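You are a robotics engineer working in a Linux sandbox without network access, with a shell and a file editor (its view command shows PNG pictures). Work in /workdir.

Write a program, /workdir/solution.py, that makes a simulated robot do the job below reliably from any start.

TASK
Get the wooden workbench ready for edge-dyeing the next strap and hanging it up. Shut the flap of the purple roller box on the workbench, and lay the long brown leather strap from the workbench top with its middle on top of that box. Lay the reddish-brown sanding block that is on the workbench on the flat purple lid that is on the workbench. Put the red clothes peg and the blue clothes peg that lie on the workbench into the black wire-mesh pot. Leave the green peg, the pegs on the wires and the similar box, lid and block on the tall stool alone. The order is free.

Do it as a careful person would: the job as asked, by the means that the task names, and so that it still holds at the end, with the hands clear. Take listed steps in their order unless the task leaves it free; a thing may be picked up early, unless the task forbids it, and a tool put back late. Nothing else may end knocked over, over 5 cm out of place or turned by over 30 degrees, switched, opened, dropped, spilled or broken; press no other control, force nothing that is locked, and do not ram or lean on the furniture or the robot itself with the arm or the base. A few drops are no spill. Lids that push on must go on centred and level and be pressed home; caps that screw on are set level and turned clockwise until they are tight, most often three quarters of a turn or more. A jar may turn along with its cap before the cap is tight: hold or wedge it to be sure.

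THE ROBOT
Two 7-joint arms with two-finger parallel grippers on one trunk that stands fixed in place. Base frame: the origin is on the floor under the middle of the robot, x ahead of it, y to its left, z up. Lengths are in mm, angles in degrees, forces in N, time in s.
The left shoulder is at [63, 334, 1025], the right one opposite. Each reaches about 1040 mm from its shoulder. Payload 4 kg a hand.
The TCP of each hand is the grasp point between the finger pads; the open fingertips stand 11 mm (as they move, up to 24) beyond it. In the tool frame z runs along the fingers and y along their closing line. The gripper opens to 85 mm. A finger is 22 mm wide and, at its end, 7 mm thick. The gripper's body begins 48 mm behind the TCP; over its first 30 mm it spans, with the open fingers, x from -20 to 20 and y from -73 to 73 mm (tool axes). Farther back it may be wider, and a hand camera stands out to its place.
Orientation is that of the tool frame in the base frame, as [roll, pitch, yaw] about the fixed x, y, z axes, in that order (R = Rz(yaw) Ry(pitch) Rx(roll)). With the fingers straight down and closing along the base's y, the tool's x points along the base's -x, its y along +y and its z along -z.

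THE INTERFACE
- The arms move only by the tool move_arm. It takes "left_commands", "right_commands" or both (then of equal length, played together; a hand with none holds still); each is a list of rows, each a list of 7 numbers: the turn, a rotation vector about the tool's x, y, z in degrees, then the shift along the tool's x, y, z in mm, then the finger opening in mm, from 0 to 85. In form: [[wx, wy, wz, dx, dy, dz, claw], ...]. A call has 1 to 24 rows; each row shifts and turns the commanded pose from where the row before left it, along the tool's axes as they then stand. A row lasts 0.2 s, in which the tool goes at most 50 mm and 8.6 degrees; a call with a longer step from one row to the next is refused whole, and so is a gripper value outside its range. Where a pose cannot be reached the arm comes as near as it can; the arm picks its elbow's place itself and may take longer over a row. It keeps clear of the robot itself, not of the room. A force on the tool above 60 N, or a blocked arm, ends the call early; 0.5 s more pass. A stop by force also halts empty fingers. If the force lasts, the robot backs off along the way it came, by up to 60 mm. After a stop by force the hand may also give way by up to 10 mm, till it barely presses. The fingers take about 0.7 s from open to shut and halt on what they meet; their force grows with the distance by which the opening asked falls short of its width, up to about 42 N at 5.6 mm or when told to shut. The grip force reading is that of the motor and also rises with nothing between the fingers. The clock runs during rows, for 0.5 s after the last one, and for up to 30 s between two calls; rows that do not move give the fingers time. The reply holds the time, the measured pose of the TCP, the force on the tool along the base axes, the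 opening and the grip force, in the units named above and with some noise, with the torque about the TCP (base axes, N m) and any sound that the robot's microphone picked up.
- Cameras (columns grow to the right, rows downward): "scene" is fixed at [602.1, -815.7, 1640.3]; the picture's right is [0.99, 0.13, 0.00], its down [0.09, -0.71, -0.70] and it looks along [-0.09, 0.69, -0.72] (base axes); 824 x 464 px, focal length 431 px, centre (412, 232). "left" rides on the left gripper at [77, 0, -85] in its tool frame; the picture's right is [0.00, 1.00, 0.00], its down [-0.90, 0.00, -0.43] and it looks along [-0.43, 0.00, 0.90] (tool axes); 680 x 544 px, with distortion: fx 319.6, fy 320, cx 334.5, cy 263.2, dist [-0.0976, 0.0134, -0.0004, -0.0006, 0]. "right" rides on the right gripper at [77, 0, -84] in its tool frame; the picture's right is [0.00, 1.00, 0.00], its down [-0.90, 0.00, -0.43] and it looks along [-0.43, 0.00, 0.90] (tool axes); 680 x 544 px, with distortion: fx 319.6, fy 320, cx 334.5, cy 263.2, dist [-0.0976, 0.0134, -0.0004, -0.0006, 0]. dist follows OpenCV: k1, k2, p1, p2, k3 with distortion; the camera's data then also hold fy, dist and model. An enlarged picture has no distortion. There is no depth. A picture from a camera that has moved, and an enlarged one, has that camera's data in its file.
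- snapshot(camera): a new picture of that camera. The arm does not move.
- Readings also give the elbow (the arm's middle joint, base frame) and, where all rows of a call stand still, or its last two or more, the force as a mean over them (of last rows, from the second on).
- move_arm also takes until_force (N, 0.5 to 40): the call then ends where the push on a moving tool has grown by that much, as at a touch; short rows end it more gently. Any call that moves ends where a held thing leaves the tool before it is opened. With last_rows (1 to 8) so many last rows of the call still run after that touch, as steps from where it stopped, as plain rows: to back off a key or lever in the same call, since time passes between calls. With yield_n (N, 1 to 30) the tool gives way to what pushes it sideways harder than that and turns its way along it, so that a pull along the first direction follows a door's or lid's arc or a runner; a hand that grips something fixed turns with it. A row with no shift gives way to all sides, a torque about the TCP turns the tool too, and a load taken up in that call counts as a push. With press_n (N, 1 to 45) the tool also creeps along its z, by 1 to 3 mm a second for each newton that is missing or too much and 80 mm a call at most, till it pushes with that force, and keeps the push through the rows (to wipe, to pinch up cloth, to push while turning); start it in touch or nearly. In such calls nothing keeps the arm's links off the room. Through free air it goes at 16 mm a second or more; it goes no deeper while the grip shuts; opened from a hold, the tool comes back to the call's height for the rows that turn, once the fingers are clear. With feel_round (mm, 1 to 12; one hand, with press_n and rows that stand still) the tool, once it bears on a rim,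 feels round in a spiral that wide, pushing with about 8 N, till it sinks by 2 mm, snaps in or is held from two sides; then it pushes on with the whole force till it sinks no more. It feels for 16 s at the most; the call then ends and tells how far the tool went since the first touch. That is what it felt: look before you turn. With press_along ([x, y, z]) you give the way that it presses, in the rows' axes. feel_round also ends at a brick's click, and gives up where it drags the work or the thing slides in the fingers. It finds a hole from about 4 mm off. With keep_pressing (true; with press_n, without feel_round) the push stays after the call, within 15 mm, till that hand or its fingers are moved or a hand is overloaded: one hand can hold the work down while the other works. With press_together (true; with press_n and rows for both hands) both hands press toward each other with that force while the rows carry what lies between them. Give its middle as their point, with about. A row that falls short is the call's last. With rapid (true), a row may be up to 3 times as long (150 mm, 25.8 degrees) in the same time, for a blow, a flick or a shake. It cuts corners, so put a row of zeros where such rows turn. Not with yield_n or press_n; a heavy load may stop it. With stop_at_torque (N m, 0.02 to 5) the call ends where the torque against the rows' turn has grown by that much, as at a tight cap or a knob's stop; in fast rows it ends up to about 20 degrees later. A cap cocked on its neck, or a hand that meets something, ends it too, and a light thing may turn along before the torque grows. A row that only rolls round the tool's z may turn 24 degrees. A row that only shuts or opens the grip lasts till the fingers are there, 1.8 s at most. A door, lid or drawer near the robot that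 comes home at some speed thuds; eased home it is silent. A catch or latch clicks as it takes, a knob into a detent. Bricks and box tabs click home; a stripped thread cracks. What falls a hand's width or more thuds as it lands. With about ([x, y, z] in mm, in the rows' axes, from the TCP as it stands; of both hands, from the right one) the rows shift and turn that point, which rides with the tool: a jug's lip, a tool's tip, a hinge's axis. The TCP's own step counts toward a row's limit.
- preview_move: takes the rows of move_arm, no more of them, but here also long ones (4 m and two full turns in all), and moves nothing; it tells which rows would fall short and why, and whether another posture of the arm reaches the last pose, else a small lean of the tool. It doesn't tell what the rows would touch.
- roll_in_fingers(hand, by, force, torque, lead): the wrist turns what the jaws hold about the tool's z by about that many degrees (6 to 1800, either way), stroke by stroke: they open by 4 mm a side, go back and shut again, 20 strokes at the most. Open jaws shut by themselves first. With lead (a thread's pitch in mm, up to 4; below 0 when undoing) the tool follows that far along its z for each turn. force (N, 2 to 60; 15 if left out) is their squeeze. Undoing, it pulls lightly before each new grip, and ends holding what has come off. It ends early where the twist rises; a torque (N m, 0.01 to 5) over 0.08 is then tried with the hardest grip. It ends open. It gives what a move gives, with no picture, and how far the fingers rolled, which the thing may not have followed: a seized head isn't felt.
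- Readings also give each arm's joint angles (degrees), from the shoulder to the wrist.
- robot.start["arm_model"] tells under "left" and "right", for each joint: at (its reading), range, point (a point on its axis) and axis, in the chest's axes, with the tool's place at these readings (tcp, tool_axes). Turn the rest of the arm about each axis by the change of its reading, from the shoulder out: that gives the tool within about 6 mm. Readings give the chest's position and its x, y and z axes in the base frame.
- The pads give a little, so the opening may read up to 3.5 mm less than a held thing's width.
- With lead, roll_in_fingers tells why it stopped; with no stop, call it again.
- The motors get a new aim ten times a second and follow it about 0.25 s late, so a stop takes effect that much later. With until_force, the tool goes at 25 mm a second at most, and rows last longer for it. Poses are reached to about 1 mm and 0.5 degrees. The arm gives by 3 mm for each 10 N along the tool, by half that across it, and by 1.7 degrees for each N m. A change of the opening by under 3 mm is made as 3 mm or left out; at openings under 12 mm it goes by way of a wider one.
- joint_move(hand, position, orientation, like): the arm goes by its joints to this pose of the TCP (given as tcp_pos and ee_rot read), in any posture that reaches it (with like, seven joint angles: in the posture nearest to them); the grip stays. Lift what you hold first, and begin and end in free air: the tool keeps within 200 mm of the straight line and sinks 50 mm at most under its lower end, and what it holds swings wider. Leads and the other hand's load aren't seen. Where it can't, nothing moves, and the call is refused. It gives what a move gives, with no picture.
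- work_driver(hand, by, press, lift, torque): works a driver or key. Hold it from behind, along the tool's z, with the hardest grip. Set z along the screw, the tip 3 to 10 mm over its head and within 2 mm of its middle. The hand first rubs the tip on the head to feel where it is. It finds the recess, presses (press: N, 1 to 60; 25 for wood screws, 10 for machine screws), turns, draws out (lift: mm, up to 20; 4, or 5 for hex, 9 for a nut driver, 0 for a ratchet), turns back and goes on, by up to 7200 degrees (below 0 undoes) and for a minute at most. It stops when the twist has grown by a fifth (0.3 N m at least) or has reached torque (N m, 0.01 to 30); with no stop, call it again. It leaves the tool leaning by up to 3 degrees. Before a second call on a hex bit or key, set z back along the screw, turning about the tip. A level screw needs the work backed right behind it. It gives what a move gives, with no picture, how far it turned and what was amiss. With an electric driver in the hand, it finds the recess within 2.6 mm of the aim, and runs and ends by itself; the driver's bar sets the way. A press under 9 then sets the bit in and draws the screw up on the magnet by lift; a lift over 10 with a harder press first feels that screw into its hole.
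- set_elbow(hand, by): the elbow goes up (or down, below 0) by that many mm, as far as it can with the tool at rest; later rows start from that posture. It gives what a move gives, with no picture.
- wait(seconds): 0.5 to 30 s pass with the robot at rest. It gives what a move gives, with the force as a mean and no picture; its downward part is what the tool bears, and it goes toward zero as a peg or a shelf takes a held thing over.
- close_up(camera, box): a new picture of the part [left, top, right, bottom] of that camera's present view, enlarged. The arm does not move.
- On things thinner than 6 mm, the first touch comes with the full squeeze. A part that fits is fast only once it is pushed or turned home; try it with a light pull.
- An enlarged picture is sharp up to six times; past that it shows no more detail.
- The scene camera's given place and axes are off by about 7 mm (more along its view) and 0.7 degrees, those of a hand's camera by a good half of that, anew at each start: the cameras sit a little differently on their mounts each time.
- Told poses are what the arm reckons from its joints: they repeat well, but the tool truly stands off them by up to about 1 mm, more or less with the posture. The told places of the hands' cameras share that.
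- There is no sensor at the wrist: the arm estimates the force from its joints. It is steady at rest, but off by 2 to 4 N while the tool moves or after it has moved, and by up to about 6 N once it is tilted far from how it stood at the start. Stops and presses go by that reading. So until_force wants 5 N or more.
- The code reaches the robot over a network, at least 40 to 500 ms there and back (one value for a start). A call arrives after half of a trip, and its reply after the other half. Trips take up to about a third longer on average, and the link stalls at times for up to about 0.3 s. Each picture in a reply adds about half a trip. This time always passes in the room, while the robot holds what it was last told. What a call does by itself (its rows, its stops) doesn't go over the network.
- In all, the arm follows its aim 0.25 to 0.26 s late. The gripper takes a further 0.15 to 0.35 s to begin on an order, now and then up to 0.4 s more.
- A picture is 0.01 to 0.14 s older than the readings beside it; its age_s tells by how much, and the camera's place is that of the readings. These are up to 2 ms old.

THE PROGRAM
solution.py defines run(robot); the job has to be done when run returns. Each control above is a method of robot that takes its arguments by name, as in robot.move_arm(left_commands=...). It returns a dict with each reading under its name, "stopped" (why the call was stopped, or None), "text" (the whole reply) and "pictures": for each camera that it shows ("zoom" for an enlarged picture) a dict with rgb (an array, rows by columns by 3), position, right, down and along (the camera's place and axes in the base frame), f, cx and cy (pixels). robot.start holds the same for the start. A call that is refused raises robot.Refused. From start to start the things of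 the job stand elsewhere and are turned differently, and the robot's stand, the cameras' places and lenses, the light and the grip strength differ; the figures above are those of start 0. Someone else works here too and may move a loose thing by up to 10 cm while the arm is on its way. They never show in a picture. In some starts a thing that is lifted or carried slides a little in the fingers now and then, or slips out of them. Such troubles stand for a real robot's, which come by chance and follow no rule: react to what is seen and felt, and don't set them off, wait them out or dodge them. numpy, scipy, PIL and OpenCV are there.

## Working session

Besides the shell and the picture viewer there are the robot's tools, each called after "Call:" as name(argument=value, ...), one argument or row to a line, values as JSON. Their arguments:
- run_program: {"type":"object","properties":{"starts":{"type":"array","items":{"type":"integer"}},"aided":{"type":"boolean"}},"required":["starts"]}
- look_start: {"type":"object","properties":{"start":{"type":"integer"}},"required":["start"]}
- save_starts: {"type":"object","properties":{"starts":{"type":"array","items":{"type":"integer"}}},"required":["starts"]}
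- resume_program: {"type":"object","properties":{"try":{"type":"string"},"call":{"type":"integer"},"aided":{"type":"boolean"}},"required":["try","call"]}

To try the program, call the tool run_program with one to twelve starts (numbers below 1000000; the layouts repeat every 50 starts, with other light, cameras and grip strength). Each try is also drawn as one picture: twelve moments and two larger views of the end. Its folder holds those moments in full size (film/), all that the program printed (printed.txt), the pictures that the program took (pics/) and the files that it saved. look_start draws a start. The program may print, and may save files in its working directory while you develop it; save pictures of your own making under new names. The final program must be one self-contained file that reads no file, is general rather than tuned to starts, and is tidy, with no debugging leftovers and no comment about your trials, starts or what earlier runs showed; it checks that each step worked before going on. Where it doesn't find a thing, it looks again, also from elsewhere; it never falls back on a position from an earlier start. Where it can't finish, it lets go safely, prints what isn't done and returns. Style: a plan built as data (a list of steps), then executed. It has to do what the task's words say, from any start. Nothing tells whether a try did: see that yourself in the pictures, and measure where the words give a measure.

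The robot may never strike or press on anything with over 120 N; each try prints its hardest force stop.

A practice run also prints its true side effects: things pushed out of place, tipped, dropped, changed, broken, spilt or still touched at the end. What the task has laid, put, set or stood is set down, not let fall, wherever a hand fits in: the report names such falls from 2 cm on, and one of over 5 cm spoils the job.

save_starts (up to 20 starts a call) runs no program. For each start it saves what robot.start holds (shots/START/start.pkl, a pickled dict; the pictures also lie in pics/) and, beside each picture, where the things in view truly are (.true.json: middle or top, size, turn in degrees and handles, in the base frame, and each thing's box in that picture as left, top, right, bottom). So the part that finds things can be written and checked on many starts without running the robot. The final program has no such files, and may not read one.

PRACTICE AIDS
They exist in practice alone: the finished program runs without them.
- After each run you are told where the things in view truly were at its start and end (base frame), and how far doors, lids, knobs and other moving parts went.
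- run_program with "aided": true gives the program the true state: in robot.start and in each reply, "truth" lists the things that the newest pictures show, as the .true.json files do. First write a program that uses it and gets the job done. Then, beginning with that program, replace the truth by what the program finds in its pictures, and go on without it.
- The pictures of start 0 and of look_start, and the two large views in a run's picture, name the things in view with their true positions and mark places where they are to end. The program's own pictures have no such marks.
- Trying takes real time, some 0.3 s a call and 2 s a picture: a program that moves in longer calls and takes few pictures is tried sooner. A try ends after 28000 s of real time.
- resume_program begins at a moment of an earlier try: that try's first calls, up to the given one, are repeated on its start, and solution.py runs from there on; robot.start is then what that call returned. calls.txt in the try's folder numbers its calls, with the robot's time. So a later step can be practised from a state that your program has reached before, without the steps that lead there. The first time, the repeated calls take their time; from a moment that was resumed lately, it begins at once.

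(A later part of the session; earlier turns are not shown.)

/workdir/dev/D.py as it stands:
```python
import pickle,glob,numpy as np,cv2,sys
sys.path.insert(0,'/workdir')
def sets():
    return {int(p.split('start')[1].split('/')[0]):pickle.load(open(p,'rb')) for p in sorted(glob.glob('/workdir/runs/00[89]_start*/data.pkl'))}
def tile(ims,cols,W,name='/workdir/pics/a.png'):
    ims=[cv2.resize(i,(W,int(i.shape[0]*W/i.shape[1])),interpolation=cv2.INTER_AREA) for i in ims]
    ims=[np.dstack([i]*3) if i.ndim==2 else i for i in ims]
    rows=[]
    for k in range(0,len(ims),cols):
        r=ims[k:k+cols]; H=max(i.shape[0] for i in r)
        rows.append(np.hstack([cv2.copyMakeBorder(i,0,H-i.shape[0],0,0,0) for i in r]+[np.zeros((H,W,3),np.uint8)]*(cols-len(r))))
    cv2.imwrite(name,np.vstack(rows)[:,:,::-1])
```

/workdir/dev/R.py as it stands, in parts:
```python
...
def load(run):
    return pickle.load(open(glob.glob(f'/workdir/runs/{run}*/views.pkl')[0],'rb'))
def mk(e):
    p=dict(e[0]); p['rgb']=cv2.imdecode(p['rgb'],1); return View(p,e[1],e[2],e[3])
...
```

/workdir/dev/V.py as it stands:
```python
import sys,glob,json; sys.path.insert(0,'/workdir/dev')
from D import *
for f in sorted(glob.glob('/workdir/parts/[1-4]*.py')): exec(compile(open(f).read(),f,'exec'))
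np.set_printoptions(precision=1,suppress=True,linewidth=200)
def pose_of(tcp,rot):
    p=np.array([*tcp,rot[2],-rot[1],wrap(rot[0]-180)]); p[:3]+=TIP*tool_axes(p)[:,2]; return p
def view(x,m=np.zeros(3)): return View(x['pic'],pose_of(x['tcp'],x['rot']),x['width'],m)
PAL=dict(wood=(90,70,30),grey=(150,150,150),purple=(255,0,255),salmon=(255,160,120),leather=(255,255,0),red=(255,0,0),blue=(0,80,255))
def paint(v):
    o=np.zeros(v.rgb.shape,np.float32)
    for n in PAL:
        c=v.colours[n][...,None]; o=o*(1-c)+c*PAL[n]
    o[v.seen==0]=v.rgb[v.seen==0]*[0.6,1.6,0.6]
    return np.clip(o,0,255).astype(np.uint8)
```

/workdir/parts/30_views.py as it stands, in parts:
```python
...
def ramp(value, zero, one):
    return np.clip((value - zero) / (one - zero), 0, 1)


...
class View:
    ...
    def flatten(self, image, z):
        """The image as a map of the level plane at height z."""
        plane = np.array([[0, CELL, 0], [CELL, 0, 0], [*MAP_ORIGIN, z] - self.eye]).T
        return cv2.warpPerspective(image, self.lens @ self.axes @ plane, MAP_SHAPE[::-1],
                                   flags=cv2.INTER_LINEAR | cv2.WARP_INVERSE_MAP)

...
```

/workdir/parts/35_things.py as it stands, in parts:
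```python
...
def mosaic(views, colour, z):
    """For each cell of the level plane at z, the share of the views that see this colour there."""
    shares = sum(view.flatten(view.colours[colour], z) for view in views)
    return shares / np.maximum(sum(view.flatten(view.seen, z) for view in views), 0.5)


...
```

```bash
cd /workdir; cat parts/60_job.py parts/70_plan.py
```

```text
# ---------------------------------------------------------------- the steps

@dataclass
class Grasp:
    """How a kind of thing is taken from above."""
    spots: tuple            # along the thing, the best first
    askew: tuple            # turns of the hand against the thing that still work
    opening: float
    width: float
    lowest: float           # the fingertips stay between these heights over the thing's floor
    highest: float


PEG_GRASP = Grasp((3,), (0, -15, 15, -25, 25, -35, 35, -45, 45), 46.0, 26.0, 0.5, 3.5)
BLOCK_GRASP = Grasp((0, -12, 12, -24, 24), (0, -10, 10, -20, 20), 80.0, 54.0, 2.0, 8.0)

PINCH_OPENING = 52.0
PINCH_PITCH = 24.0
PINCH_FOLD = 19.0           # length of strap that goes into the fold on the inner side of a pinch
PINCH_STAGE = (35.0, 70.0)  # from how far back and up the hand looks at the strap
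PINCH_LIFT = 45.0
PINCH_OFFSETS = np.arange(380.0, 170.0, -20.0)
STRAP_CARRY, STRAP_SLACK, RELEASE_OPENING = 200.0, 8.0, 40.0


@dataclass
class Lane:
    """Where the strap is to lie: its middle and turn, and for each hand where it holds and lets go."""
    place: np.ndarray
    offsets: dict
    heights: dict


def strap_pose(point, z, yaw, roll=0.0):
    """The pose whose near fingertip corners, which make the pinch, stand at this point and height."""
    pose = np.stack(np.broadcast_arrays(point[..., 0], point[..., 1], z, yaw, PINCH_PITCH, roll), -1)
    pose[..., :3] += 7 * tool_axes(pose)[..., 0]
    return pose


def strap_holding(place, offset, z, slack=0.0, roll=0.0):
    """The pose of the hand that holds the strap at this offset from its middle, the middle being at this place."""
    side = np.sign(offset)
    reach = offset - side * (PINCH_FOLD + slack / 2)
    return strap_pose(place[..., :2] + reach[..., None] * heading(place[..., 2] + 90), z, place[..., 2], -side * roll)


class Job(Worker):
    def __init__(self, robot):
        super().__init__(robot)
        self.flap_pressed_home = False

    def require(self, names):
        known = self.bench.things.keys() | ({"strap"} if self.bench.strap else set())
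        if not known >= set(names):
            raise Trouble("not found: " + ", ".join(sorted(set(names) - known)))

    # ---- the flap

    def flap_is_shut(self):
        return self.flap_pressed_home and "box" in self.bench.things and self.bench.things["box"].kind is SHUT_BOX

    def flap_way(self, start, along, over_hinge):
        """From a pose behind the flap, the pose this far in front of the hinge and over it."""
        box = self.bench.things["box"]
        aside = np.clip(to_thing(box.place, start[..., :2])[..., 1], HINGE[1] - 15, HINGE[1] + 15)
        pose = start.copy()
        pose[..., :2] = to_bench(box.place, np.stack(np.broadcast_arrays(HINGE[0] + along, aside), -1))
        pose[..., 2] = box.floor + HINGE[2] + over_hinge - lowest_corner(start, 0.0)
        return pose

    def plan_flap(self, hands):
        box = self.bench.things["box"]
        behind, aside, turn, pitch, roll = with_leans(grid([48, 42], np.arange(-30, 31, 10), np.arange(-120, 121, 30)))
        points = to_bench(box.place, HINGE[:2] + np.c_[-behind, aside])
        poses = np.c_[points, np.full(len(turn), box.floor + HINGE[2] + 38), wrap(box.place[2] + turn), pitch, roll]
        cost = 0.3 * abs(aside) + (48 - behind) + 0.08 * abs(turn) + 10 * (abs(turn) > 90) + 0.5 * np.hypot(pitch, roll)

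        def clearance(batch):
            start = poses[batch]
            way = np.array([start, self.flap_way(start, 0, 38), self.flap_way(start, 44, 0)])
            behind_flap = Thing(OPEN_BOX, box.place, box.floor).gap(hand_at(start, 0.0)).min(-1)
            return np.minimum(self.bench.clearance(way, 0.0, ignore=["box"]).min(0), 4 * behind_flap)

        hand, best = self.choose(hands, poses, cost, clearance)
        return hand, poses[best]

    def shut_flap(self):
        """Pushes the flap over from behind with the shut fingers and presses it home."""
        arms = self.arms
        hand, start = self.home_in("box", self.plan_flap, [(0, 90), (0, 25)], opening=0.0)
        clicks = arms.clicks
        self.hover({hand: start}, direct=True)
        arms.go({hand: self.flap_way(start, 24, 36)}, step=5.0, until_force=self.GUARD)
        arms.move({hand: self.flap_way(start, 44, 18)}, step=5.0, until_force=self.GUARD)
        touched = arms.feel(hand, self.flap_way(start, 44, -6), force=8.0)
        if not touched:
            raise Trouble("the flap was not under the fingers")
        for force in (14.0, 22.0, 32.0, 44.0):
            if arms.clicks == clicks:
                arms.press(hand, force, [0.0] * 8)
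        self.flap_pressed_home = arms.clicks > clicks or arms.pose[hand][2] < self.flap_way(start, 44, 7)[2]
        self.look_over(hand, "box", [OPEN_BOX, SHUT_BOX])

    def look_over(self, hand, name, kinds):
        """Finds a thing afresh from above its last place."""
        bench = self.bench
        point = bench.things[name].place[:2]
        self.rise([hand])
        self.hover({hand: np.array([*point, bench.height, self.arms.pose[hand][3], 0, 0])}, back=25, up=170)
        view = self.view(hand)
        thing, quality = bench.locate(name, kinds, [view], bench.work_area() & (norm(MAP_POINTS - point) < 70))
        if quality <= FAIR_MATCH:
            raise Trouble(f"the {name} does not show where it should be")
        bench.things[name] = thing
        return view

    # ---- picking and placing

    def pick(self, name, grasp):
        arms, bench = self.arms, self.bench

        def plan(hands):
            thing = bench.things[name]
            spot, askew, flip, pitch, roll = with_leans(grid(grasp.spots, grasp.askew, [0, 180]))
            points = to_bench(thing.place, np.c_[spot, 0 * spot])
            poses = np.c_[points, 0 * spot, wrap(thing.place[2] + askew + flip), pitch, roll]
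            lowest = np.minimum(lowest_corner(poses, grasp.opening), lowest_corner(poses, grasp.width))
            poses[:, 2] = thing.floor + grasp.lowest - lowest
            upper_tip = poses[:, 2] + tip_shortfall(grasp.width) + grasp.width / 2 * np.sin(np.radians(abs(roll)))
            cost = 0.25 * abs(spot - grasp.spots[0]) + 0.4 * abs(askew) + 0.5 * abs(pitch) + abs(roll)
            cost += 6 * np.maximum(upper_tip - thing.floor - grasp.highest, 0) ** 2
            ignore = [other for other, under in bench.things.items() if other == name or under.top <= thing.floor + 1]
            hand, best = self.choose(hands, poses, cost, lambda batch: bench.clearance(poses[batch], grasp.opening, ignore))
            return hand, poses[best]

        hand, pose = self.home_in(name, plan, [(0, TRAVEL), (0, 36)], grasp.opening)
        self.hover({hand: pose}, up=20, direct=True)
        if arms.feel(hand, pose):
            if arms.pose[hand][2] > pose[2] + 4:
                raise Trouble(f"the fingers came down on something beside the {name}")
            arms.move({hand: lifted(arms.pose[hand], 1.0)})
        arms.grip([hand], 0.0)
        self.holds[hand] = Hold(name, arms.pose[hand] * [1, 1, 1, 1, 1, 0], bench.things.pop(name))
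        if not 0.3 * grasp.width < arms.width(hand) < grasp.width + 10:
            raise Trouble(f"the fingers did not close on the {name}")
        self.rise([hand])
        self.check_grip(hand)
        return hand

    def placings(self, hand, middle, yaws):
        """Poses that bring the middle of the held thing's underside to this point, with the thing's tilt at each."""
        hold = self.holds[hand]
        yaw, pitch, roll = with_leans(wrap(yaws)[:, None])
        poses = np.c_[np.zeros((len(yaw), 3)), yaw, pitch, roll]
        axes = tool_axes(poses)
        poses[:, :3] = middle - axes @ hold.in_tool(at_height(hold.thing.place[:2], hold.thing.floor))
        return poses, np.degrees(np.arccos(np.clip(axes[:, 2] @ tool_axes(hold.pose)[2], -1, 1)))

    # ---- the pegs

    def peg_is_potted(self, name):
        return name in self.bench.potted

    def pot_peg(self, name):
        """Takes the peg by its spring and lets it go as deep in the pot as the fingers get."""
        arms, bench = self.arms, self.bench
        hand = self.pick(name, PEG_GRASP)

        def plan(hands):
            pot = bench.things["pot"]
            poses, tilt = self.placings(hand, at_height(pot.place[:2], pot.top - 27), np.arange(-120.0, 121.0, 15.0))
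            cost = 0.2 * tilt + norm(poses[:, 4:])
            _, best = self.choose(hands, poses, cost, lambda batch: bench.clearance(poses[batch], 36.0, ["pot", *PEGS]))
            return hand, poses[best]

        for _ in range(4):
            _, pose = self.home_in("pot", plan, [(0, 70), (0, 40)], hands=[hand])
            self.hover({hand: pose}, up=36, direct=True)
            arms.feel(hand, pose, force=5.0)
            self.check_grip(hand)
            if arms.pose[hand][2] < pose[2] + 12 and self.is_in_pot(hand):
                break
            self.rise([hand])
        else:
            raise Trouble(f"the {name} does not go into the pot")
        arms.grip([hand], arms.width(hand) + 9)
        del self.holds[hand]
        self.rise([hand])
        self.look_into_pot()
        if name not in bench.potted:
            raise Trouble(f"the {name} does not show in the pot")

    def is_in_pot(self, hand):
        view = self.see_past_hold(hand, self.view(hand))
        held = self.holds[hand].corners(view.pose).mean(0)
        return self.bench.follow([view], "pot") and norm(self.bench.things["pot"].place[:2] - held[:2]) < 20

    # ---- the block

    def block_is_on_lid(self):
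        block, lid = self.bench.things.get("block"), self.bench.things.get("lid")
        return bool(block and lid and lid.gap(block.place[:2]) < -28)

    def lay_block(self):
        """Takes the block across its width and sets it on the middle of the lid, lengthwise if it can."""
        arms, bench = self.arms, self.bench
        hand = self.pick("block", BLOCK_GRASP)
        hold, last_stage = self.holds[hand], (45, 45)

        def plan(hands):
            lid = bench.things["lid"]
            lengthwise = lid.place[2] - hold.thing.place[2] + hold.pose[3]
            poses, tilt = self.placings(hand, at_height(lid.place[:2], lid.top), lengthwise + np.arange(0.0, 360.0, 15.0))
            cost = 3 * tilt + 0.25 * abs(wrap(poses[:, 3] - lengthwise, 180))

            def clearance(batch):
                way = np.array([poses[batch], stood_off(poses[batch], *last_stage)])
                load = bench.gap(hold.corners(way), ["lid"]).min(-1)
                return np.minimum(bench.clearance(way, BLOCK_GRASP.opening, ["lid"]), load).min(0)

            return hand, poses[self.choose(hands, poses, cost, clearance)[1]]

        _, pose = self.home_in("lid", plan, [(80, 120), last_stage], hands=[hand])
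        self.hover({hand: pose}, up=20, direct=True)
        touched = arms.feel(hand, lifted(pose, -10))
        self.check_grip(hand)
        if not touched:
            raise Trouble("the lid was not under the block")
        arms.grip([hand], BLOCK_GRASP.opening)
        del self.holds[hand]
        bench.things["block"] = replace(hold.thing, place=bench.things["lid"].place)
        bench.follow([self.look_over(hand, "block", [BLOCK])], "lid")

    # ---- the strap

    def strap_is_laid(self):
        return self.bench.strap_on_box

    def pinch_costs(self, hand):
        """The offsets from the strap's middle at which this hand can pinch it, with their costs."""
        bench, strap = self.bench, self.bench.strap
        offsets = SIDE[hand] * PINCH_OFFSETS
        poses = strap_pose(strap.at(offsets), bench.height + 2, strap.square(offsets))
        way = np.array([[self.arms.within_reach(hand, pose) for pose in part]
                        for part in (poses, stood_off(poses, *PINCH_STAGE))])
        cost = 0.2 * (PINCH_OFFSETS[0] - PINCH_OFFSETS) + crowding(bench.clearance(way, PINCH_OPENING).min(0))
        usable = (offsets > strap.offsets[0] + 35) & (offsets < strap.offsets[-1] - 35) & np.isfinite(cost)
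        usable &= (map_value(bench.inset, strap.at(offsets)) > 25) & (self.arms.spare_reach(hand, way[0]) > -2)
        if not usable.any():
            raise Trouble(f"the {hand} hand cannot get at the strap")
        return dict(zip(offsets[usable], cost[usable]))

    def plan_lane(self, pinch_costs):
        """The best straight line across the box: off the pot, and if it can be, off the rest and on the bench."""
        bench, box = self.bench, self.bench.things["box"]
        turn, aside, along = grid(np.arange(-60, 61, 2.5), np.arange(-18, 19, 6), [-15, 0, 15]).T
        places = np.c_[box.place[:2] + turned(np.c_[aside, along], turn), turn]
        stations = np.linspace(-STRAP_LENGTH / 2, STRAP_LENGTH / 2, 89)
        points = places[:, None, :2] + stations[:, None] * heading(turn + 90)[:, None]
        overhang = (map_value(bench.inset, points) < 8).mean(-1) * STRAP_LENGTH
        costs = 0.1 * abs(turn) + (aside / 4.5) ** 2 + (along / 6) ** 2 + 0.5 * overhang + 8 * (overhang > 0)
        costs += crowding(bench.back - 10 - points[..., 0].max(-1))
        for name, thing in bench.things.items():
            gap = thing.gap(points).min(-1) - STRAP_WIDTH / 2
            if name == "pot":
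                costs += crowding(gap - 12)
            elif name != "box":
                costs += 6 * ramp(gap, 30, 8) + (15 if name == "block" else 35) * ramp(gap, 8, -5)

        best = (np.inf, None)
        for i in np.argsort(costs):
            if costs[i] >= best[0]:
                break
            total, lane = costs[i], Lane(places[i], {}, {})
            for hand, options in pinch_costs.items():
                offset, rise = grid(list(options), [7, 30, 48]).T
                poses = strap_holding(places[i], offset, bench.height + rise)
                cost = np.repeat(list(options.values()), 3) + 0.4 * rise
                cost += crowding(bench.clearance(poses, RELEASE_OPENING))
                cost += 1e3 * (self.arms.spare_reach(hand, poses) < -30)
                total += cost.min()
                lane.offsets[hand], lane.heights[hand] = offset[cost.argmin()], bench.height + rise[cost.argmin()]
            best = min(best, (total, lane), key=lambda choice: choice[0])
        if best[0] > 1e3:
            raise Trouble("there is no room for the strap across the box")
        return best[1]

    def pinch_pose(self, hand, offset, slid):
        """The pose for a pinch at this offset as the hand's camera now shows the strap, which may have slid along."""
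        bench, strap, view = self.bench, self.bench.strap, self.view(hand)
        line = trace_strap([view], bench.height + 2, bench.work_area())
        if line is None:
            raise Trouble("the strap is not where it was")
        end, along = strap.line[-1 if offset > 0 else 0], heading(strap.square(offset) + 90)
        around_end = end + grid([-35, 35], [-35, 35])
        if view.sample(view.seen, at_height(around_end, bench.height)).min() > 0.9 and map_value(bench.inset, end) > 25:
            slid = (line[[0, -1]][norm(line[[0, -1]] - end).argmin()] - end) @ along
        point = strap.at(offset) + slid * along
        nearest = norm(line - point).argmin()
        stretch = line[max(nearest - 15, 0):nearest + 16]
        pose = strap_pose(line[nearest], bench.height + 2, wrap(bearing(stretch[-1] - stretch[0]) - 90, 180))
        if abs(slid) > 50 or norm(line[nearest] - point) > 25 or bench.clearance(pose, PINCH_OPENING) < 0:
            raise Trouble("the strap is not where it was")
        return pose

    def pinch(self, hand, offset, slid):
        """Pinches up a fold of the strap and lifts it a little, with slack toward the middle; gives where it took it."""
        arms, bench = self.arms, self.bench
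        for spot in offset - SIDE[hand] * np.array([0, 12, 5, 18]):
            rough = strap_pose(bench.strap.at(spot + slid), bench.height + 2, bench.strap.square(spot))
            self.hover({hand: rough}, *PINCH_STAGE, opening=PINCH_OPENING, direct=spot != offset)
            pose = self.pinch_pose(hand, spot, slid)
            self.hover({hand: pose}, up=12, direct=True)
            if not arms.feel(hand, lifted(pose, -10)) or arms.pose[hand][2] > pose[2] + 8:
                raise Trouble(f"the {hand} hand did not come down on the strap")
            arms.slipped.discard(hand)
            arms.press(hand, 10.0, [PINCH_OPENING] * 2 + [0.0] * 6)
            self.holds[hand] = Hold("strap", pose)
            inward = -SIDE[hand] * heading(pose[3] + 90)
            arms.go({hand: pose + [*(PINCH_LIFT / 2 * inward), PINCH_LIFT, 0, 0, 0]}, step=10.0)
            if arms.width(hand) > 1.2:
                return spot, pose[:2] - 7 * tool_axes(pose)[:2, 0]
            arms.go({hand: lifted(pose, 6)}, step=10.0)
            arms.grip([hand], PINCH_OPENING)
            del self.holds[hand]
        raise Trouble(f"the {hand} hand cannot pinch up the strap")

    def pinch_strap(self, wanted):
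        """Takes the strap near each end; gives the offsets, and the place of the straight line between the pinches."""
        left, left_point = self.pinch("left", wanted["left"], 0.0)
        right, right_point = self.pinch("right", wanted["right"], PINCH_FOLD)
        chord = left_point - right_point
        return {"left": left, "right": right}, np.append(left_point - chord * left / (left - right), bearing(chord) - 90)

    def carry_strap(self, offsets, start, goal, step=20.0, **options):
        """Moves both hands from one stand of (x, y, yaw, left z, right z, slack, roll) to another, strap taut."""
        way = abs(goal - start)
        count = int(np.ceil((norm(way[:2]) + np.radians(way[2]) * STRAP_LENGTH / 2 + way[3:5].max()) / step + way[6] / 6)) + 1
        stands = np.linspace(start, goal, count + 1)[1:]
        paths = {hand: strap_holding(stands[:, :3], np.full(count, offsets[hand]), stands[:, 3 + i], *stands[:, 5:].T)
                 for i, hand in enumerate(HANDS)}
        arrived = self.arms.follow(paths, **options)
        for hand in HANDS:
            self.check_grip(hand)
        if not arrived:
            raise Trouble("carrying the strap was stopped: " + self.arms.reading["stopped"])
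        return goal

    def lay_strap(self):
        """Lifts the strap near both ends, carries it taut over the box and lowers it across."""
        arms, bench = self.arms, self.bench
        self.survey()
        self.require(["strap", "box"])
        if bench.things["box"].kind is not SHUT_BOX:
            raise Trouble("the flap is still open")
        lane = self.plan_lane({hand: self.pinch_costs(hand) for hand in HANDS})
        offsets, place = self.pinch_strap(lane.offsets)
        low, high = bench.height + PINCH_LIFT, bench.height + STRAP_CARRY
        arms.go({hand: strap_holding(place, offsets[hand], low, STRAP_SLACK) for hand in HANDS}, step=5.0)
        stand = np.r_[place, low, low, STRAP_SLACK, 0]
        stand = self.carry_strap(offsets, stand, np.r_[place, high, high, STRAP_SLACK, 0])
        lane = self.plan_lane({hand: {offsets[hand]: 0.0} for hand in HANDS})
        for _ in range(3):
            stand = self.carry_strap(offsets, stand, np.r_[lane.place, high, high, STRAP_SLACK, 14])
            views = [self.view(hand) for hand in HANDS]
            before = {name: thing.place for name, thing in bench.things.items()}
            for name in before:
                bench.follow(views, name, least_seen=0.7)
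            if all(norm((bench.things[name].place - was)[:2]) < 12 for name, was in before.items()):
                break
            lane = self.plan_lane({hand: {offsets[hand]: 0.0} for hand in HANDS})
        stand = self.carry_strap(offsets, stand, np.r_[lane.place, high - 50, high - 50, STRAP_SLACK, 0])
        heights = [lane.heights[hand] for hand in HANDS]
        self.carry_strap(offsets, stand, np.r_[lane.place, heights, STRAP_SLACK / 2, 0], step=5.0, until_force=15.0)
        arms.grip(HANDS, RELEASE_OPENING)
        self.holds = {}
        self.survey()


# ---------------------------------------------------------------- the plan

@dataclass
class Step:
    title: str
    needs: tuple
    action: object
    is_done: object
    arguments: tuple = ()


PLAN = [
    Step("shut the flap of the roller box", ("box",), Job.shut_flap, Job.flap_is_shut),
    Step("put the red peg into the pot", ("red peg", "pot"), Job.pot_peg, Job.peg_is_potted, ("red peg",)),
    Step("put the blue peg into the pot", ("blue peg", "pot"), Job.pot_peg, Job.peg_is_potted, ("blue peg",)),
    Step("lay the sanding block on the lid", ("block", "lid"), Job.lay_block, Job.block_is_on_lid),
    Step("lay the strap across the roller box", (), Job.lay_strap, Job.strap_is_laid),
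]
ATTEMPTS = 4
ROUNDS = 3


def attempt(title, *actions):
    """Runs the actions in turn; tells whether all went through, and says why if not."""
    try:
        for action in actions:
            action()
    except Exception as mishap:
        print(f"{title}: {mishap}")
        return False
    return True


def persist(title, *actions):
    if not any(attempt(title, *actions) for _ in range(ATTEMPTS)):
        raise Trouble(title + " failed")


def carry_out(job, step):
    """Tries a step until it is seen to be done; after a mishap it lets go and looks the bench over."""
    for _ in range(ATTEMPTS):
        if step.is_done(job, *step.arguments):
            return
        if not attempt(step.title, partial(job.require, step.needs), partial(step.action, job, *step.arguments)):
            persist("looking the bench over", job.let_go, job.survey)


def left_to_do(job):
    return [step for step in PLAN if job.bench is None or not step.is_done(job, *step.arguments)]


def work(job):
    persist("finding the bench", job.get_bearings, job.survey)
    for _ in range(ROUNDS):
        for step in left_to_do(job):
            carry_out(job, step)


def run(robot):
    job = Job(robot)
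    attempt("giving up", partial(work, job))
    if job.bench is not None:
        attempt("clearing the hands", job.let_go, partial(job.park, HANDS))
    print("\n".join("not done: " + step.title for step in left_to_do(job)) or "all steps are done")
```

```bash
cd /workdir; cat dev/debug.py dev/R.py dev/sl.sh build.sh; ls; ls runs 2>/dev/null | tail -20
```

```text
# ================= development only
import pickle, time as _time, traceback as _tb
np.set_printoptions(precision=1, suppress=True, linewidth=220)
_LOG = open('log.txt', 'w'); _PICS = []; _TRUTH = {}
def _log(*a): print(*a, file=_LOG, flush=True)
def _wrap(cls, name, show=lambda self, a, k, r: ''):
    f = getattr(cls, name)
    def g(self, *a, **k):
        r = f(self, *a, **k)
        _log(name, show(self, a, k, r)); return r
    setattr(cls, name, g)
def _note(self, reading, _f=Arms.note):
    _f(self, reading)
    _log(f"   t{reading['time_s']:.1f}", *[f"{h[0]} {self.measured(h)} w{self.width(h):.1f} F{np.array(reading[h+'_ft_force'])} q{np.array(reading[h+'_joint angles']).astype(int)[:4]}" for h in HANDS],
         (reading['stopped'] or '')[:70], [l for l in reading['text'].splitlines() if l.startswith('heard') or 'out of reach' in l] or '')
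Arms.note = _note
def _view(self, hand):
    r = self.robot.snapshot(camera=hand); p = r['pictures'][hand]
    a = (p, self.arms.measured(hand), self.arms.width(hand), self.mount_error[hand].copy())
    q = dict(p); q['rgb'] = cv2.imencode('.png', p['rgb'])[1]
    _PICS.append((q, *a[1:], hand, r.get('truth')))
    _log('view', len(_PICS) - 1, hand, [(t['name'][-8:], np.array(t['centre']).astype(int).tolist(), t.get('yaw', t.get('now'))) for t in r.get('truth') or [] if t['name'] not in ('peg jaw', 'dye roller') and t['centre'][1] < 700] if _VERBOSE else '')
    return View(*a)
_VERBOSE = True
Worker.view = _view
def _fit(self, guess, any_turn=False, _f=Matcher.fit):
    r = _f(self, guess, any_turn)
    if not any_turn and r[1] > -1: _log('     fit', self.kind.colour, self.kind.height, guess, '->', r[0], f'q{r[1]:.2f}')
    return r
Matcher.fit = _fit
_wrap(Bench, 'locate', lambda s, a, k, r: f'{a[0]} {r[0].place} floor {r[0].floor:.0f} q{r[1]:.2f}' + (' shut' if r[0].kind is SHUT_BOX else ''))
_wrap(Bench, 'take_stock', lambda s, a, k, r: f'missing {r} potted {s.potted} on box {s.strap_on_box} strap ' + (f'{s.strap.at(0.)} {s.strap.line[[0,-1]].ravel()} {s.strap.offsets[[0,-1]]}' if s.strap else 'none'))
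_wrap(Bench, 'check_pot', lambda s, a, k, r: f'{a[1]} {r}')
_wrap(Worker, 'try_hand', lambda s, a, k, r: f'{a[0]} height {r:.1f} (seen {s.bench.height}) mount {s.mount_error[a[0]]}')
_wrap(Worker, 'choose', lambda s, a, k, r: f'{r[0]} {a[1][r[1]]} cost {a[2][r[1]]:.1f} clear {a[3](np.array([r[1]]))}')
_wrap(Job, 'plan_lane', lambda s, a, k, r: f'{r}')
_wrap(Job, 'pinch_pose', lambda s, a, k, r: f'{a} {r} survey {s.bench.strap.at(a[1])}')
_wrap(Worker, 'bare_spot', lambda s, a, k, r: f'{a[0]} {r}')
_print = print
def print(*a, **k):
    _print(*a, **k)
    if 'file' not in k:
        _print('PRINT', *a, file=_LOG, flush=True)
        import sys
        if sys.exc_info()[0] not in (None, Trouble): _print(_tb.format_exc()[-700:])
_carry = carry_out
def carry_out(job, step):
    _log('==== STEP', step.title); _carry(job, step)
_run = run
def run(robot):
    try: _run(robot)
    except Exception: print(_tb.format_exc()[-900:])
    pickle.dump(_PICS, open('views.pkl', 'wb'))
exec(open('/workdir/dev/V.py').read())
import time
def load(run):
    return pickle.load(open(glob.glob(f'/workdir/runs/{run}*/views.pkl')[0],'rb'))
def mk(e):
    p=dict(e[0]); p['rgb']=cv2.imdecode(p['rgb'],1); return View(p,e[1],e[2],e[3])
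def show(run,idx,cols=4,W=480,painted=False):
    P=load(run); ims=[]
    for i in idx:
        v=mk(P[i]); im=np.clip(v.rgb,0,255).astype(np.uint8); cv2.putText(im,str(i),(45,75),0,1.2,(0,255,0),3); ims.append(im)
        if painted: ims.append(paint(v))
    tile(ims,cols,W)
if __name__=='__main__' and len(sys.argv)>2 and sys.argv[0].endswith('R.py'):
    pt=sys.argv[2]=='p'; show(sys.argv[1],[int(a) for a in sys.argv[2+pt:]],painted=pt)
#!/bin/sh
# strap part of a log
awk '/==== STEP lay the strap/{f=1} f' /workdir/runs/$1*/log.txt | grep -v -E '^(     fit|view|check_pot|locate (lid|pot|block))' | grep -v 'w8[45]\.[0-9].*w8[45]\.[0-9]' | sed -E 's/np.float64//g; s/  +/ /g; s/\[ /[/g; s/\. /  /g; s/([0-9])\.[0-9]+( |\]|\))/\1\2/g; s/w([0-9]+) F/w\1F/g' | cut -c1-${2:-200}
#!/bin/sh
cd /workdir; cat parts/[0-9]*.py > solution.py
if [ "$1" != final ]; then cat dev/debug.py $1 >> solution.py; fi
python3 -m py_compile solution.py && wc -l solution.py
__pycache__
build.sh
dev
mont.py
parts
pics
runs
shots
solution.py
start0
tab.py
truth.py
009_start0
009_start15
009_start19
009_start3
009_start52
009_start55
009_start61
009_start8
009_start9
010_start1
011_start0
011_start2
011_start8
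011_start9
012_start8
013_start0
014_start0
014_start13
014_start8
014_start9
```

```bash
cd /workdir; cat dev/V.py; cat dev/st.py; cat dev/cal.py; grep -n -E "take_stock|STEP|PRINT" runs/014_start0/log.txt | cut -c1-220
```

```text
import sys,glob,json; sys.path.insert(0,'/workdir/dev')
from D import *
for f in sorted(glob.glob('/workdir/parts/[1-4]*.py')): exec(compile(open(f).read(),f,'exec'))
np.set_printoptions(precision=1,suppress=True,linewidth=200)
def pose_of(tcp,rot):
    p=np.array([*tcp,rot[2],-rot[1],wrap(rot[0]-180)]); p[:3]+=TIP*tool_axes(p)[:,2]; return p
def view(x,m=np.zeros(3)): return View(x['pic'],pose_of(x['tcp'],x['rot']),x['width'],m)
PAL=dict(wood=(90,70,30),grey=(150,150,150),purple=(255,0,255),salmon=(255,160,120),leather=(255,255,0),red=(255,0,0),blue=(0,80,255))
def paint(v):
    o=np.zeros(v.rgb.shape,np.float32)
    for n in PAL:
        c=v.colours[n][...,None]; o=o*(1-c)+c*PAL[n]
    o[v.seen==0]=v.rgb[v.seen==0]*[0.6,1.6,0.6]
    return np.clip(o,0,255).astype(np.uint8)
exec(open('/workdir/dev/R.py').read())
T=[];W=[]
runs=[r.split('/')[-2] for r in sorted(glob.glob('/workdir/runs/01[014]_*/views.pkl'))]
for run in runs:
    P=load(run); tt=[]
    for i,e in enumerate(P[:6]+P[-14:]):
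        s=[t for t in e[5] or [] if t['name']=='19 mm leather strap']
        if not s or e[2]<30: continue
        v=mk(e); c=np.array(s[0]['own_corners'])
        # left end, first 70 mm
        endL=(c[2]+c[3])/2; d=c[2]-c[3]; d=np.array([-d[1],d[0],0])/norm(d); d*=-np.sign(d[1])
        pts=endL+np.arange(10,70,3)[:,None]*d; pts[:,2]=802
        if endL[2]>806: continue
        ok=v.sample(v.seen,pts)>0.99
        t=np.array([v.sample(v.tones[...,k],pts) for k in range(3)]).T[ok]
        if len(t): tt.append(t)
    tt=np.concatenate(tt); T.append(tt)
    print(run,len(tt),'red',np.percentile(tt[:,0],[2,10,50,98]).round(2).tolist(),'blue',np.percentile(tt[:,1],[2,50,90,98]).round(2).tolist(),'light',np.percentile(tt[:,2],[2,50,90,98]).round(2).tolist())
T=np.concatenate(T); im=np.full((500,1000,3),255,np.uint8)
for r,b,l in T:
    cv2.circle(im,(int(150+r*800),int(350-b*800)),1,(200,0,0),-1); cv2.circle(im,(int(650+r*800),int(100-l*300)),1,(0,0,200),-1)
for x in np.arange(-0.1,0.41,0.1):
    for o in (150,650): cv2.line(im,(int(o+x*800),0),(int(o+x*800),499),(180,180,180) if abs(x)>.01 else (0,0,0))
    cv2.line(im,(0,int(350-x*800)),(499,int(350-x*800)),(180,180,180) if abs(x)>.01 else (0,0,0))
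for l in (0,-.25,-.5,-.75,-1): cv2.line(im,(500,int(100-l*300)),(999,int(100-l*300)),(180,180,180) if l else (0,0,0))
tile([im],1,1000)
exec(open('/workdir/dev/R.py').read())
from scipy.optimize import least_squares
import os
KN={'sanding block':BLOCK,'roller box lid':LID,'pen pot':POT}
def collect(run):
    f=f'/tmp/cal_{run}.pkl'
    if os.path.exists(f): return pickle.load(open(f,'rb'))
    P=load(run); out=[]
    for i,e in enumerate(P[:60]):
        if not e[5]: continue
        v=mk((e[0],e[1],e[2],np.zeros(3)))
        for t in e[5]:
            if t['name'] in KN and t['foot_top_z'][0]<822 and t['centre'][1]<700:
                k=KN[t['name']]; m=Matcher(k,[v],t['foot_top_z'][0]); g=np.array([*t['centre'][:2],t['yaw']])
                if m.share_seen(v,g)<0.9: continue
                pl,q=m.fit(g)
                if q>0.55: out.append((e[4],i,t['name'],v.pose,v.eye,g,pl,t['foot_top_z'][1] if k is not POT else 860,e[3]))
    pickle.dump(out,open(f,'wb')); return out
for run in sys.argv[1:]:
    O=collect(run)
    for h in HANDS:
        o=[x for x in O if x[0]==h]
        if len(o)<4: continue
        def res(p):
            r=[]
            for _,i,n,pose,eye,g,pl,z,_ in o:
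                A=tool_axes(pose); d=np.append(pl[:2],z)-eye
                d=A@Rotation.from_rotvec(p[3:],degrees=True).apply(A.T@d); e=eye+A@p[:3]
                r+=list((e+d*(z-e[2])/d[2])[:2]-g[:2])
            return np.r_[r,p[:3]/4,p[3:]/0.5]
        s=least_squares(res,np.zeros(6),loss='soft_l1')
        # what the fingertip calibration should have given
        cam=np.array([77,0,-108.5]); d=np.array([11,0,0])-cam
        eq=s.x[:3]+Rotation.from_rotvec(s.x[3:],degrees=True).apply(d)-d
        ax=np.array([-0.43,0,0.9]); eq=eq-d*(eq@ax)/(d@ax)
        print(run,h,len(o),'fit t',s.x[:3],'rot',np.round(s.x[3:],2).tolist(),'rms %.1f'%np.sqrt(np.mean(s.fun[:-6]**2)),'raw %.1f'%np.sqrt(np.mean(res(np.zeros(6))[:-6]**2)),'used %.1f'%np.sqrt(np.mean(res(np.r_[o[-1][8],0,0,0])[:-6]**2)),'should',eq,'got',o[-1][8])
50:take_stock missing [] potted set() on box False strap [776.   84.8] [ 800.5 -352.   793.3  522. ] [-437.7  437.7]
51:==== STEP shut the flap of the roller box
72:==== STEP put the red peg into the pot
115:==== STEP put the blue peg into the pot
154:==== STEP lay the sanding block on the lid
191:==== STEP lay the strap across the roller box
210:take_stock missing [] potted {'blue peg', 'red peg'} on box False strap [776.2  84.9] [ 800.4 -352.   793.5  522. ] [-437.7  437.7]
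266:take_stock missing [] potted {'blue peg', 'red peg'} on box False strap [544.7 -73.8] [ 566.7 -500.1  599.9  349.3] [-427.6  427.6]
285:take_stock missing [] potted {'blue peg', 'red peg'} on box False strap [544.9 -73.8] [ 567.  -500.1  600.8  349.2] [-427.5  427.5]
291:PRINT lay the strap across the roller box: the strap is not where it was
311:take_stock missing [] potted {'blue peg', 'red peg'} on box False strap [544.7 -74.8] [ 567.  -500.1  600.1  347.3] [-426.5  426.5]
330:take_stock missing [] potted {'blue peg', 'red peg'} on box False strap [544.8 -74.9] [ 566.9 -498.2  600.   345.2] [-424.5  424.5]
377:PRINT lay the strap across the roller box: carrying the strap was stopped: stopped in row 24 (left hand): the arm was blocked; the commanded pose is now the measured one
406:take_stock missing [] potted {'blue peg', 'red peg'} on box True strap [597.6 -26.1] [ 730.3 -393.9  517.9  356.6] [-391.2  391.2]
408:PRINT all steps are done
```

```bash
cd /workdir; cat > dev/s2.py <<'EOF'
exec(open('/workdir/dev/R.py').read())
# mosaics of leather for groups of views
def leather(v,mode):
    red,blue,light=cv2.split(v.tones)
    if mode==0: return v.colours['leather']
    return ramp(red+0.8*blue,0.06,0.11)*ramp(red,-0.05,-0.01)*ramp(red+blue,0.42,0.32)*ramp(light,-0.05,-0.18)*v.seen
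run=sys.argv[1]; idx=[int(a) for a in sys.argv[2:]]
P=load(run); V=[mk(P[i]) for i in idx]
ims=[]
rgb=sum(v.flatten(v.rgb*v.seen[...,None],802) for v in V)/np.maximum(sum(v.flatten(v.seen,802) for v in V),.5)[...,None]
ims.append(rgb)
for mode in (0,1):
    for v in V: v.colours['x']=leather(v,mode)
    m=mosaic(V,'x',802); ims.append(np.dstack([m*255,(m>0.45)*255,m*255]))
ims=[np.clip(i[75:375,150:850][::-1,::-1],0,255).astype(np.uint8) for i in ims]
tile([np.ascontiguousarray(i) for i in ims],1,1000)
EOF
python3 dev/s2.py 014_start0 45 46 47 48 49 50; cp pics/a.png pics/b.png;  python3 dev/s2.py 014_start0 76 77 78 79 80 81
```

```text
(no output)
```

View /workdir/pics/b.png

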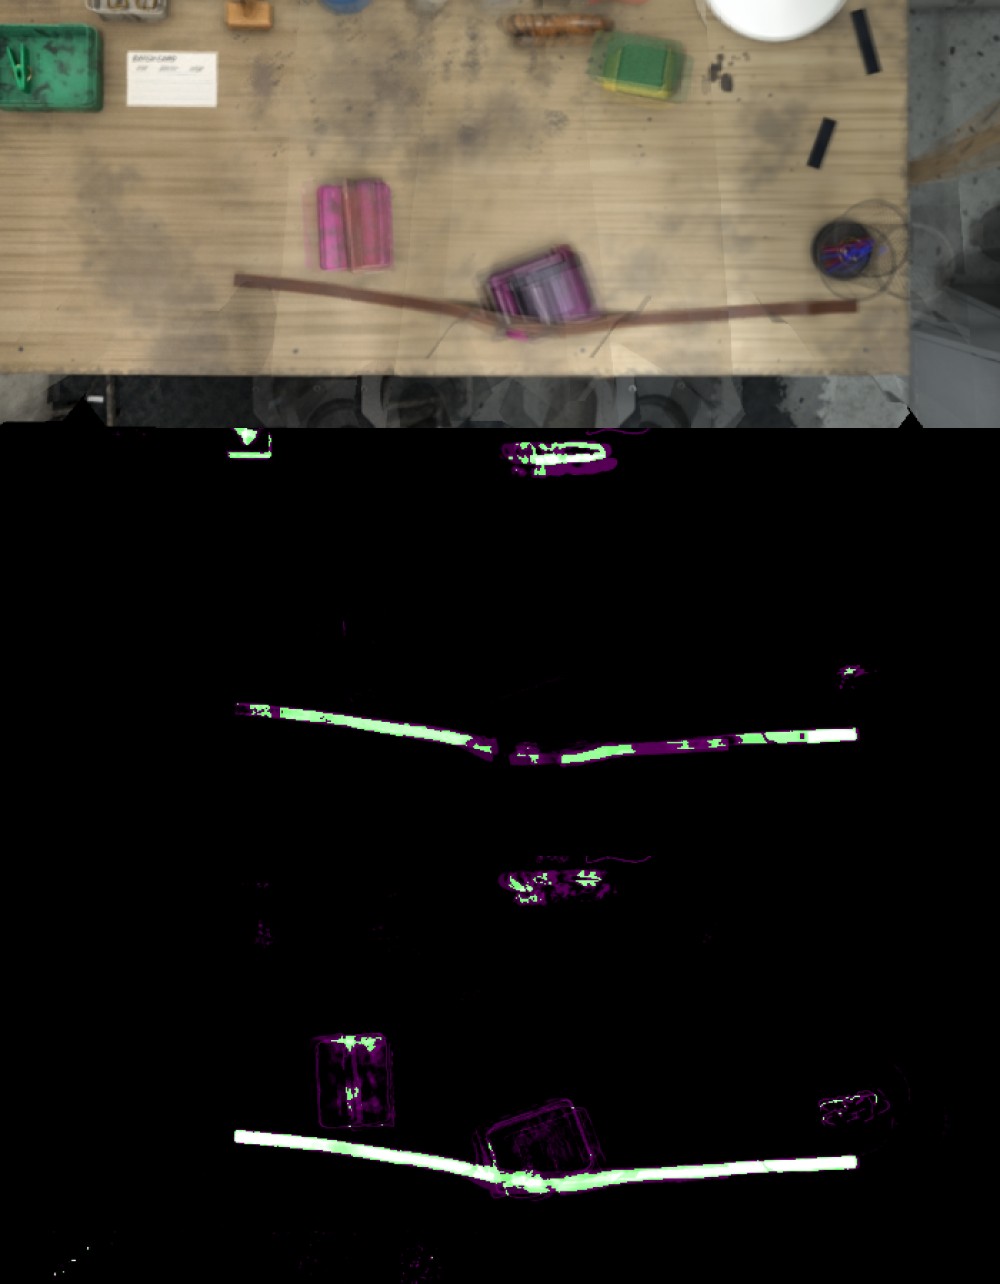

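View /workdir/pics/a.png

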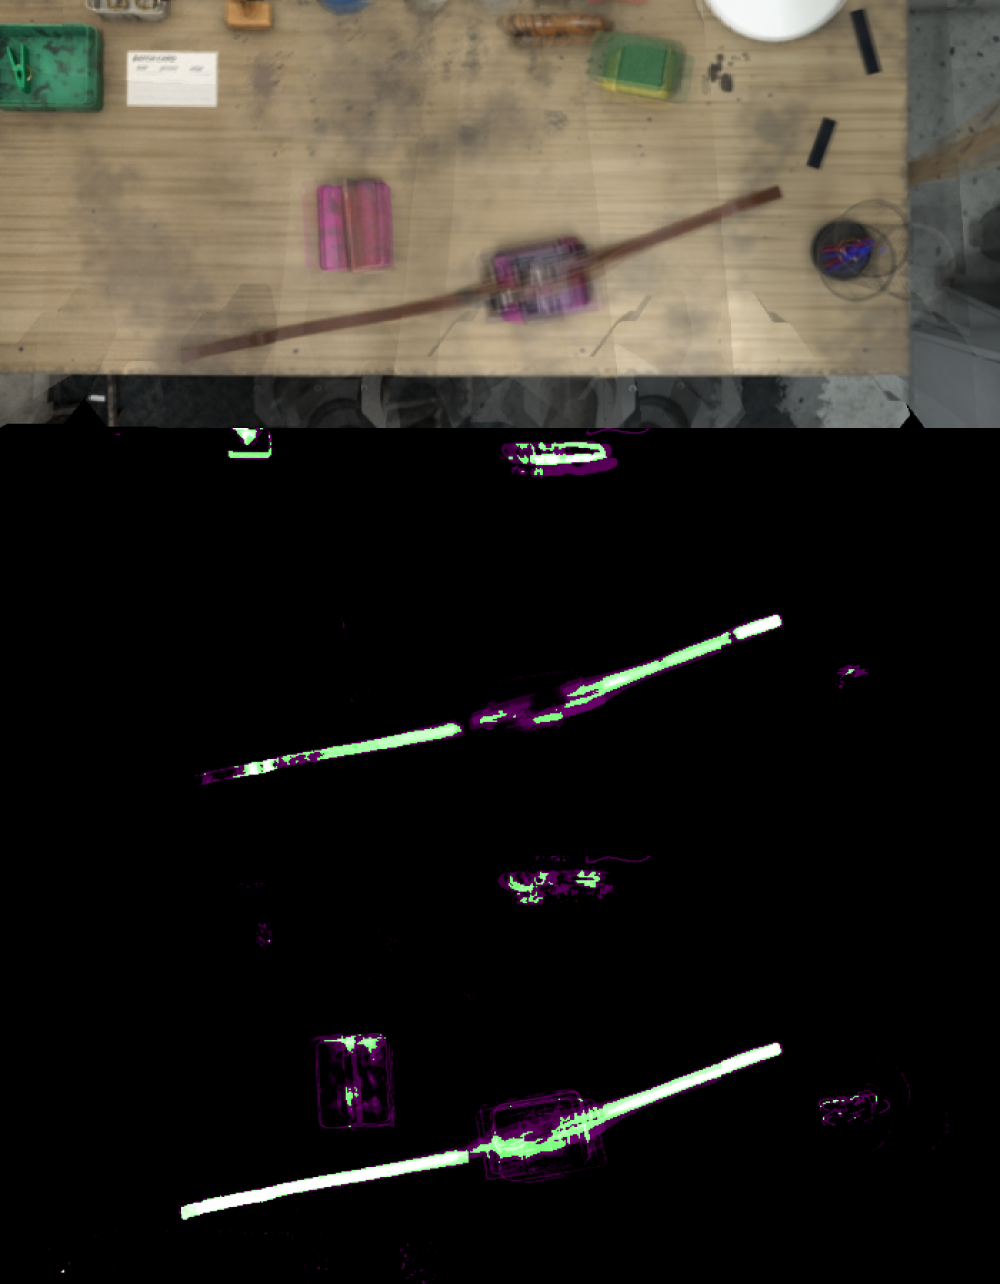

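```bash
cd /workdir; cat dev/t1.py; cat dev/t5.py; cat dev/D.py; ls dev; nproc
```

```text
exec(open('/workdir/dev/V.py').read())
import time
S=sets()
NAMES={'roller box':OPEN_BOX,'roller box lid':LID,'sanding block':BLOCK,'pen pot':POT}
def truths(d):
    T={}
    for x in [dict(truth=d['start']['truth'])]+d['data'][:6]:
        for t in x['truth']:
            if t['name'] in NAMES: T[t['name']]=(NAMES[t['name']],np.array([*t['centre'][:2],t['yaw']]))
            if t['name']=='19 mm leather strap': T['s']=t['centre']
    sx,sy,_=T.pop('s')
    T['red']=(RED_PEG,np.array([sx-96,sy-384,-72])); T['blue']=(BLUE_PEG,np.array([sx-96,sy-264,-72]))
    return T,(sx,sy)
if __name__=='__main__':
  ims=[]
  for k,d in S.items():
    V=[view(x) for x in d['data']]; t0=time.time()
    z=measure_height([(V[0],V[2]),(V[1],V[3]),(V[0],V[4]),(V[1],V[5])]); t1=time.time()
    top=find_top(V[:6],z); T,(sx,sy)=truths(d)
    X=MAP_ORIGIN[0]+CELL*np.arange(MAP_SHAPE[0])
    al=top&(X<sx+50)[:,None]
    o=f'{k:2d} z {z:.1f} edge {X[top[:,500]].min()-(sx-308):.0f} '
    for n,(K,p) in T.items():
        q,g=Matcher(K,V[:6],z).search(al); e=q-p; e[2]=wrap(e[2],K.symmetry or 1e-3)
        o+=f'| {n[-4:]} {e[0]:.1f},{e[1]:.1f},{e[2]:.0f} q{g:.2f} '
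    print(o,f'{t1-t0:.1f} {time.time()-t1:.1f}')
    o='    hover '
    for x,v in list(zip(d['data'],V))[6:]:
        if x['tag'].startswith('peg'):
            n=min(('red','blue'),key=lambda n:norm(T[n][1][:2]-v.pose[:2]))
        else: n=x['tag']
        K,p=T[n]; q,g=Matcher(K,[v],800.).fit(p+[7,-6,5]); e=q-p; e[2]=wrap(e[2],K.symmetry or 1e-3); e[:2]=turned(e[:2],-v.pose[3])
        o+=f'| {x["hand"][0]} {n[-4:]} {e[0]:.1f},{e[1]:.1f},{e[2]:.0f} q{g:.2f} '
    print(o)
    m=mosaic(V[:6],'wood',z); ims.append((np.dstack([m,m,top])*255).astype(np.uint8)[::-1,::-1].copy())
  tile(ims,3,660)
exec(open('/workdir/dev/t1.py').read().split("if __name__")[0])
AL={'lid':'roller box lid','box':'roller box','block':'sanding block','pot':'pen pot','red peg':'red','blue peg':'blue'}
for k,d in S.items():
    V=[view(x) for x in d['data']]; t0=time.time(); T,(sx,sy)=truths(d)
    B=Bench(V[:6],800.); miss=B.take_stock(V[:6]); o=f'{k:2d} {miss} '
    for n,t in B.things.items():
        e=t.place-T[AL[n]][1]; e[2]=wrap(e[2],t.kind.symmetry or 1e-3)
        o+=f'| {n}{"S" if t.kind is SHUT_BOX else ""} {e[0]:.0f},{e[1]:.0f},{e[2]:.0f} '
    print(o,'strap',B.strap.at(0.)-[sx,sy],B.strap.line[[0,-1]].ravel()-[sx,sy,sx,sy],B.potted,B.strap_on_box,f'{time.time()-t0:.1f}')
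import pickle,glob,numpy as np,cv2,sys
sys.path.insert(0,'/workdir')
def sets():
    return {int(p.split('start')[1].split('/')[0]):pickle.load(open(p,'rb')) for p in sorted(glob.glob('/workdir/runs/00[89]_start*/data.pkl'))}
def tile(ims,cols,W,name='/workdir/pics/a.png'):
    ims=[cv2.resize(i,(W,int(i.shape[0]*W/i.shape[1])),interpolation=cv2.INTER_AREA) for i in ims]
    ims=[np.dstack([i]*3) if i.ndim==2 else i for i in ims]
    rows=[]
    for k in range(0,len(ims),cols):
        r=ims[k:k+cols]; H=max(i.shape[0] for i in r)
        rows.append(np.hstack([cv2.copyMakeBorder(i,0,H-i.shape[0],0,0,0) for i in r]+[np.zeros((H,W,3),np.uint8)]*(cols-len(r))))
    cv2.imwrite(name,np.vstack(rows)[:,:,::-1])
D.py
R.py
V.py
cal.py
collect.py
debug.py
e1.py
e2.py
e3.py
e4.py
lines.py
s2.py
sl.sh
st.py
t1.py
t2.py
t3.py
t4.py
t5.py
vis.py
xlib.py
2
```

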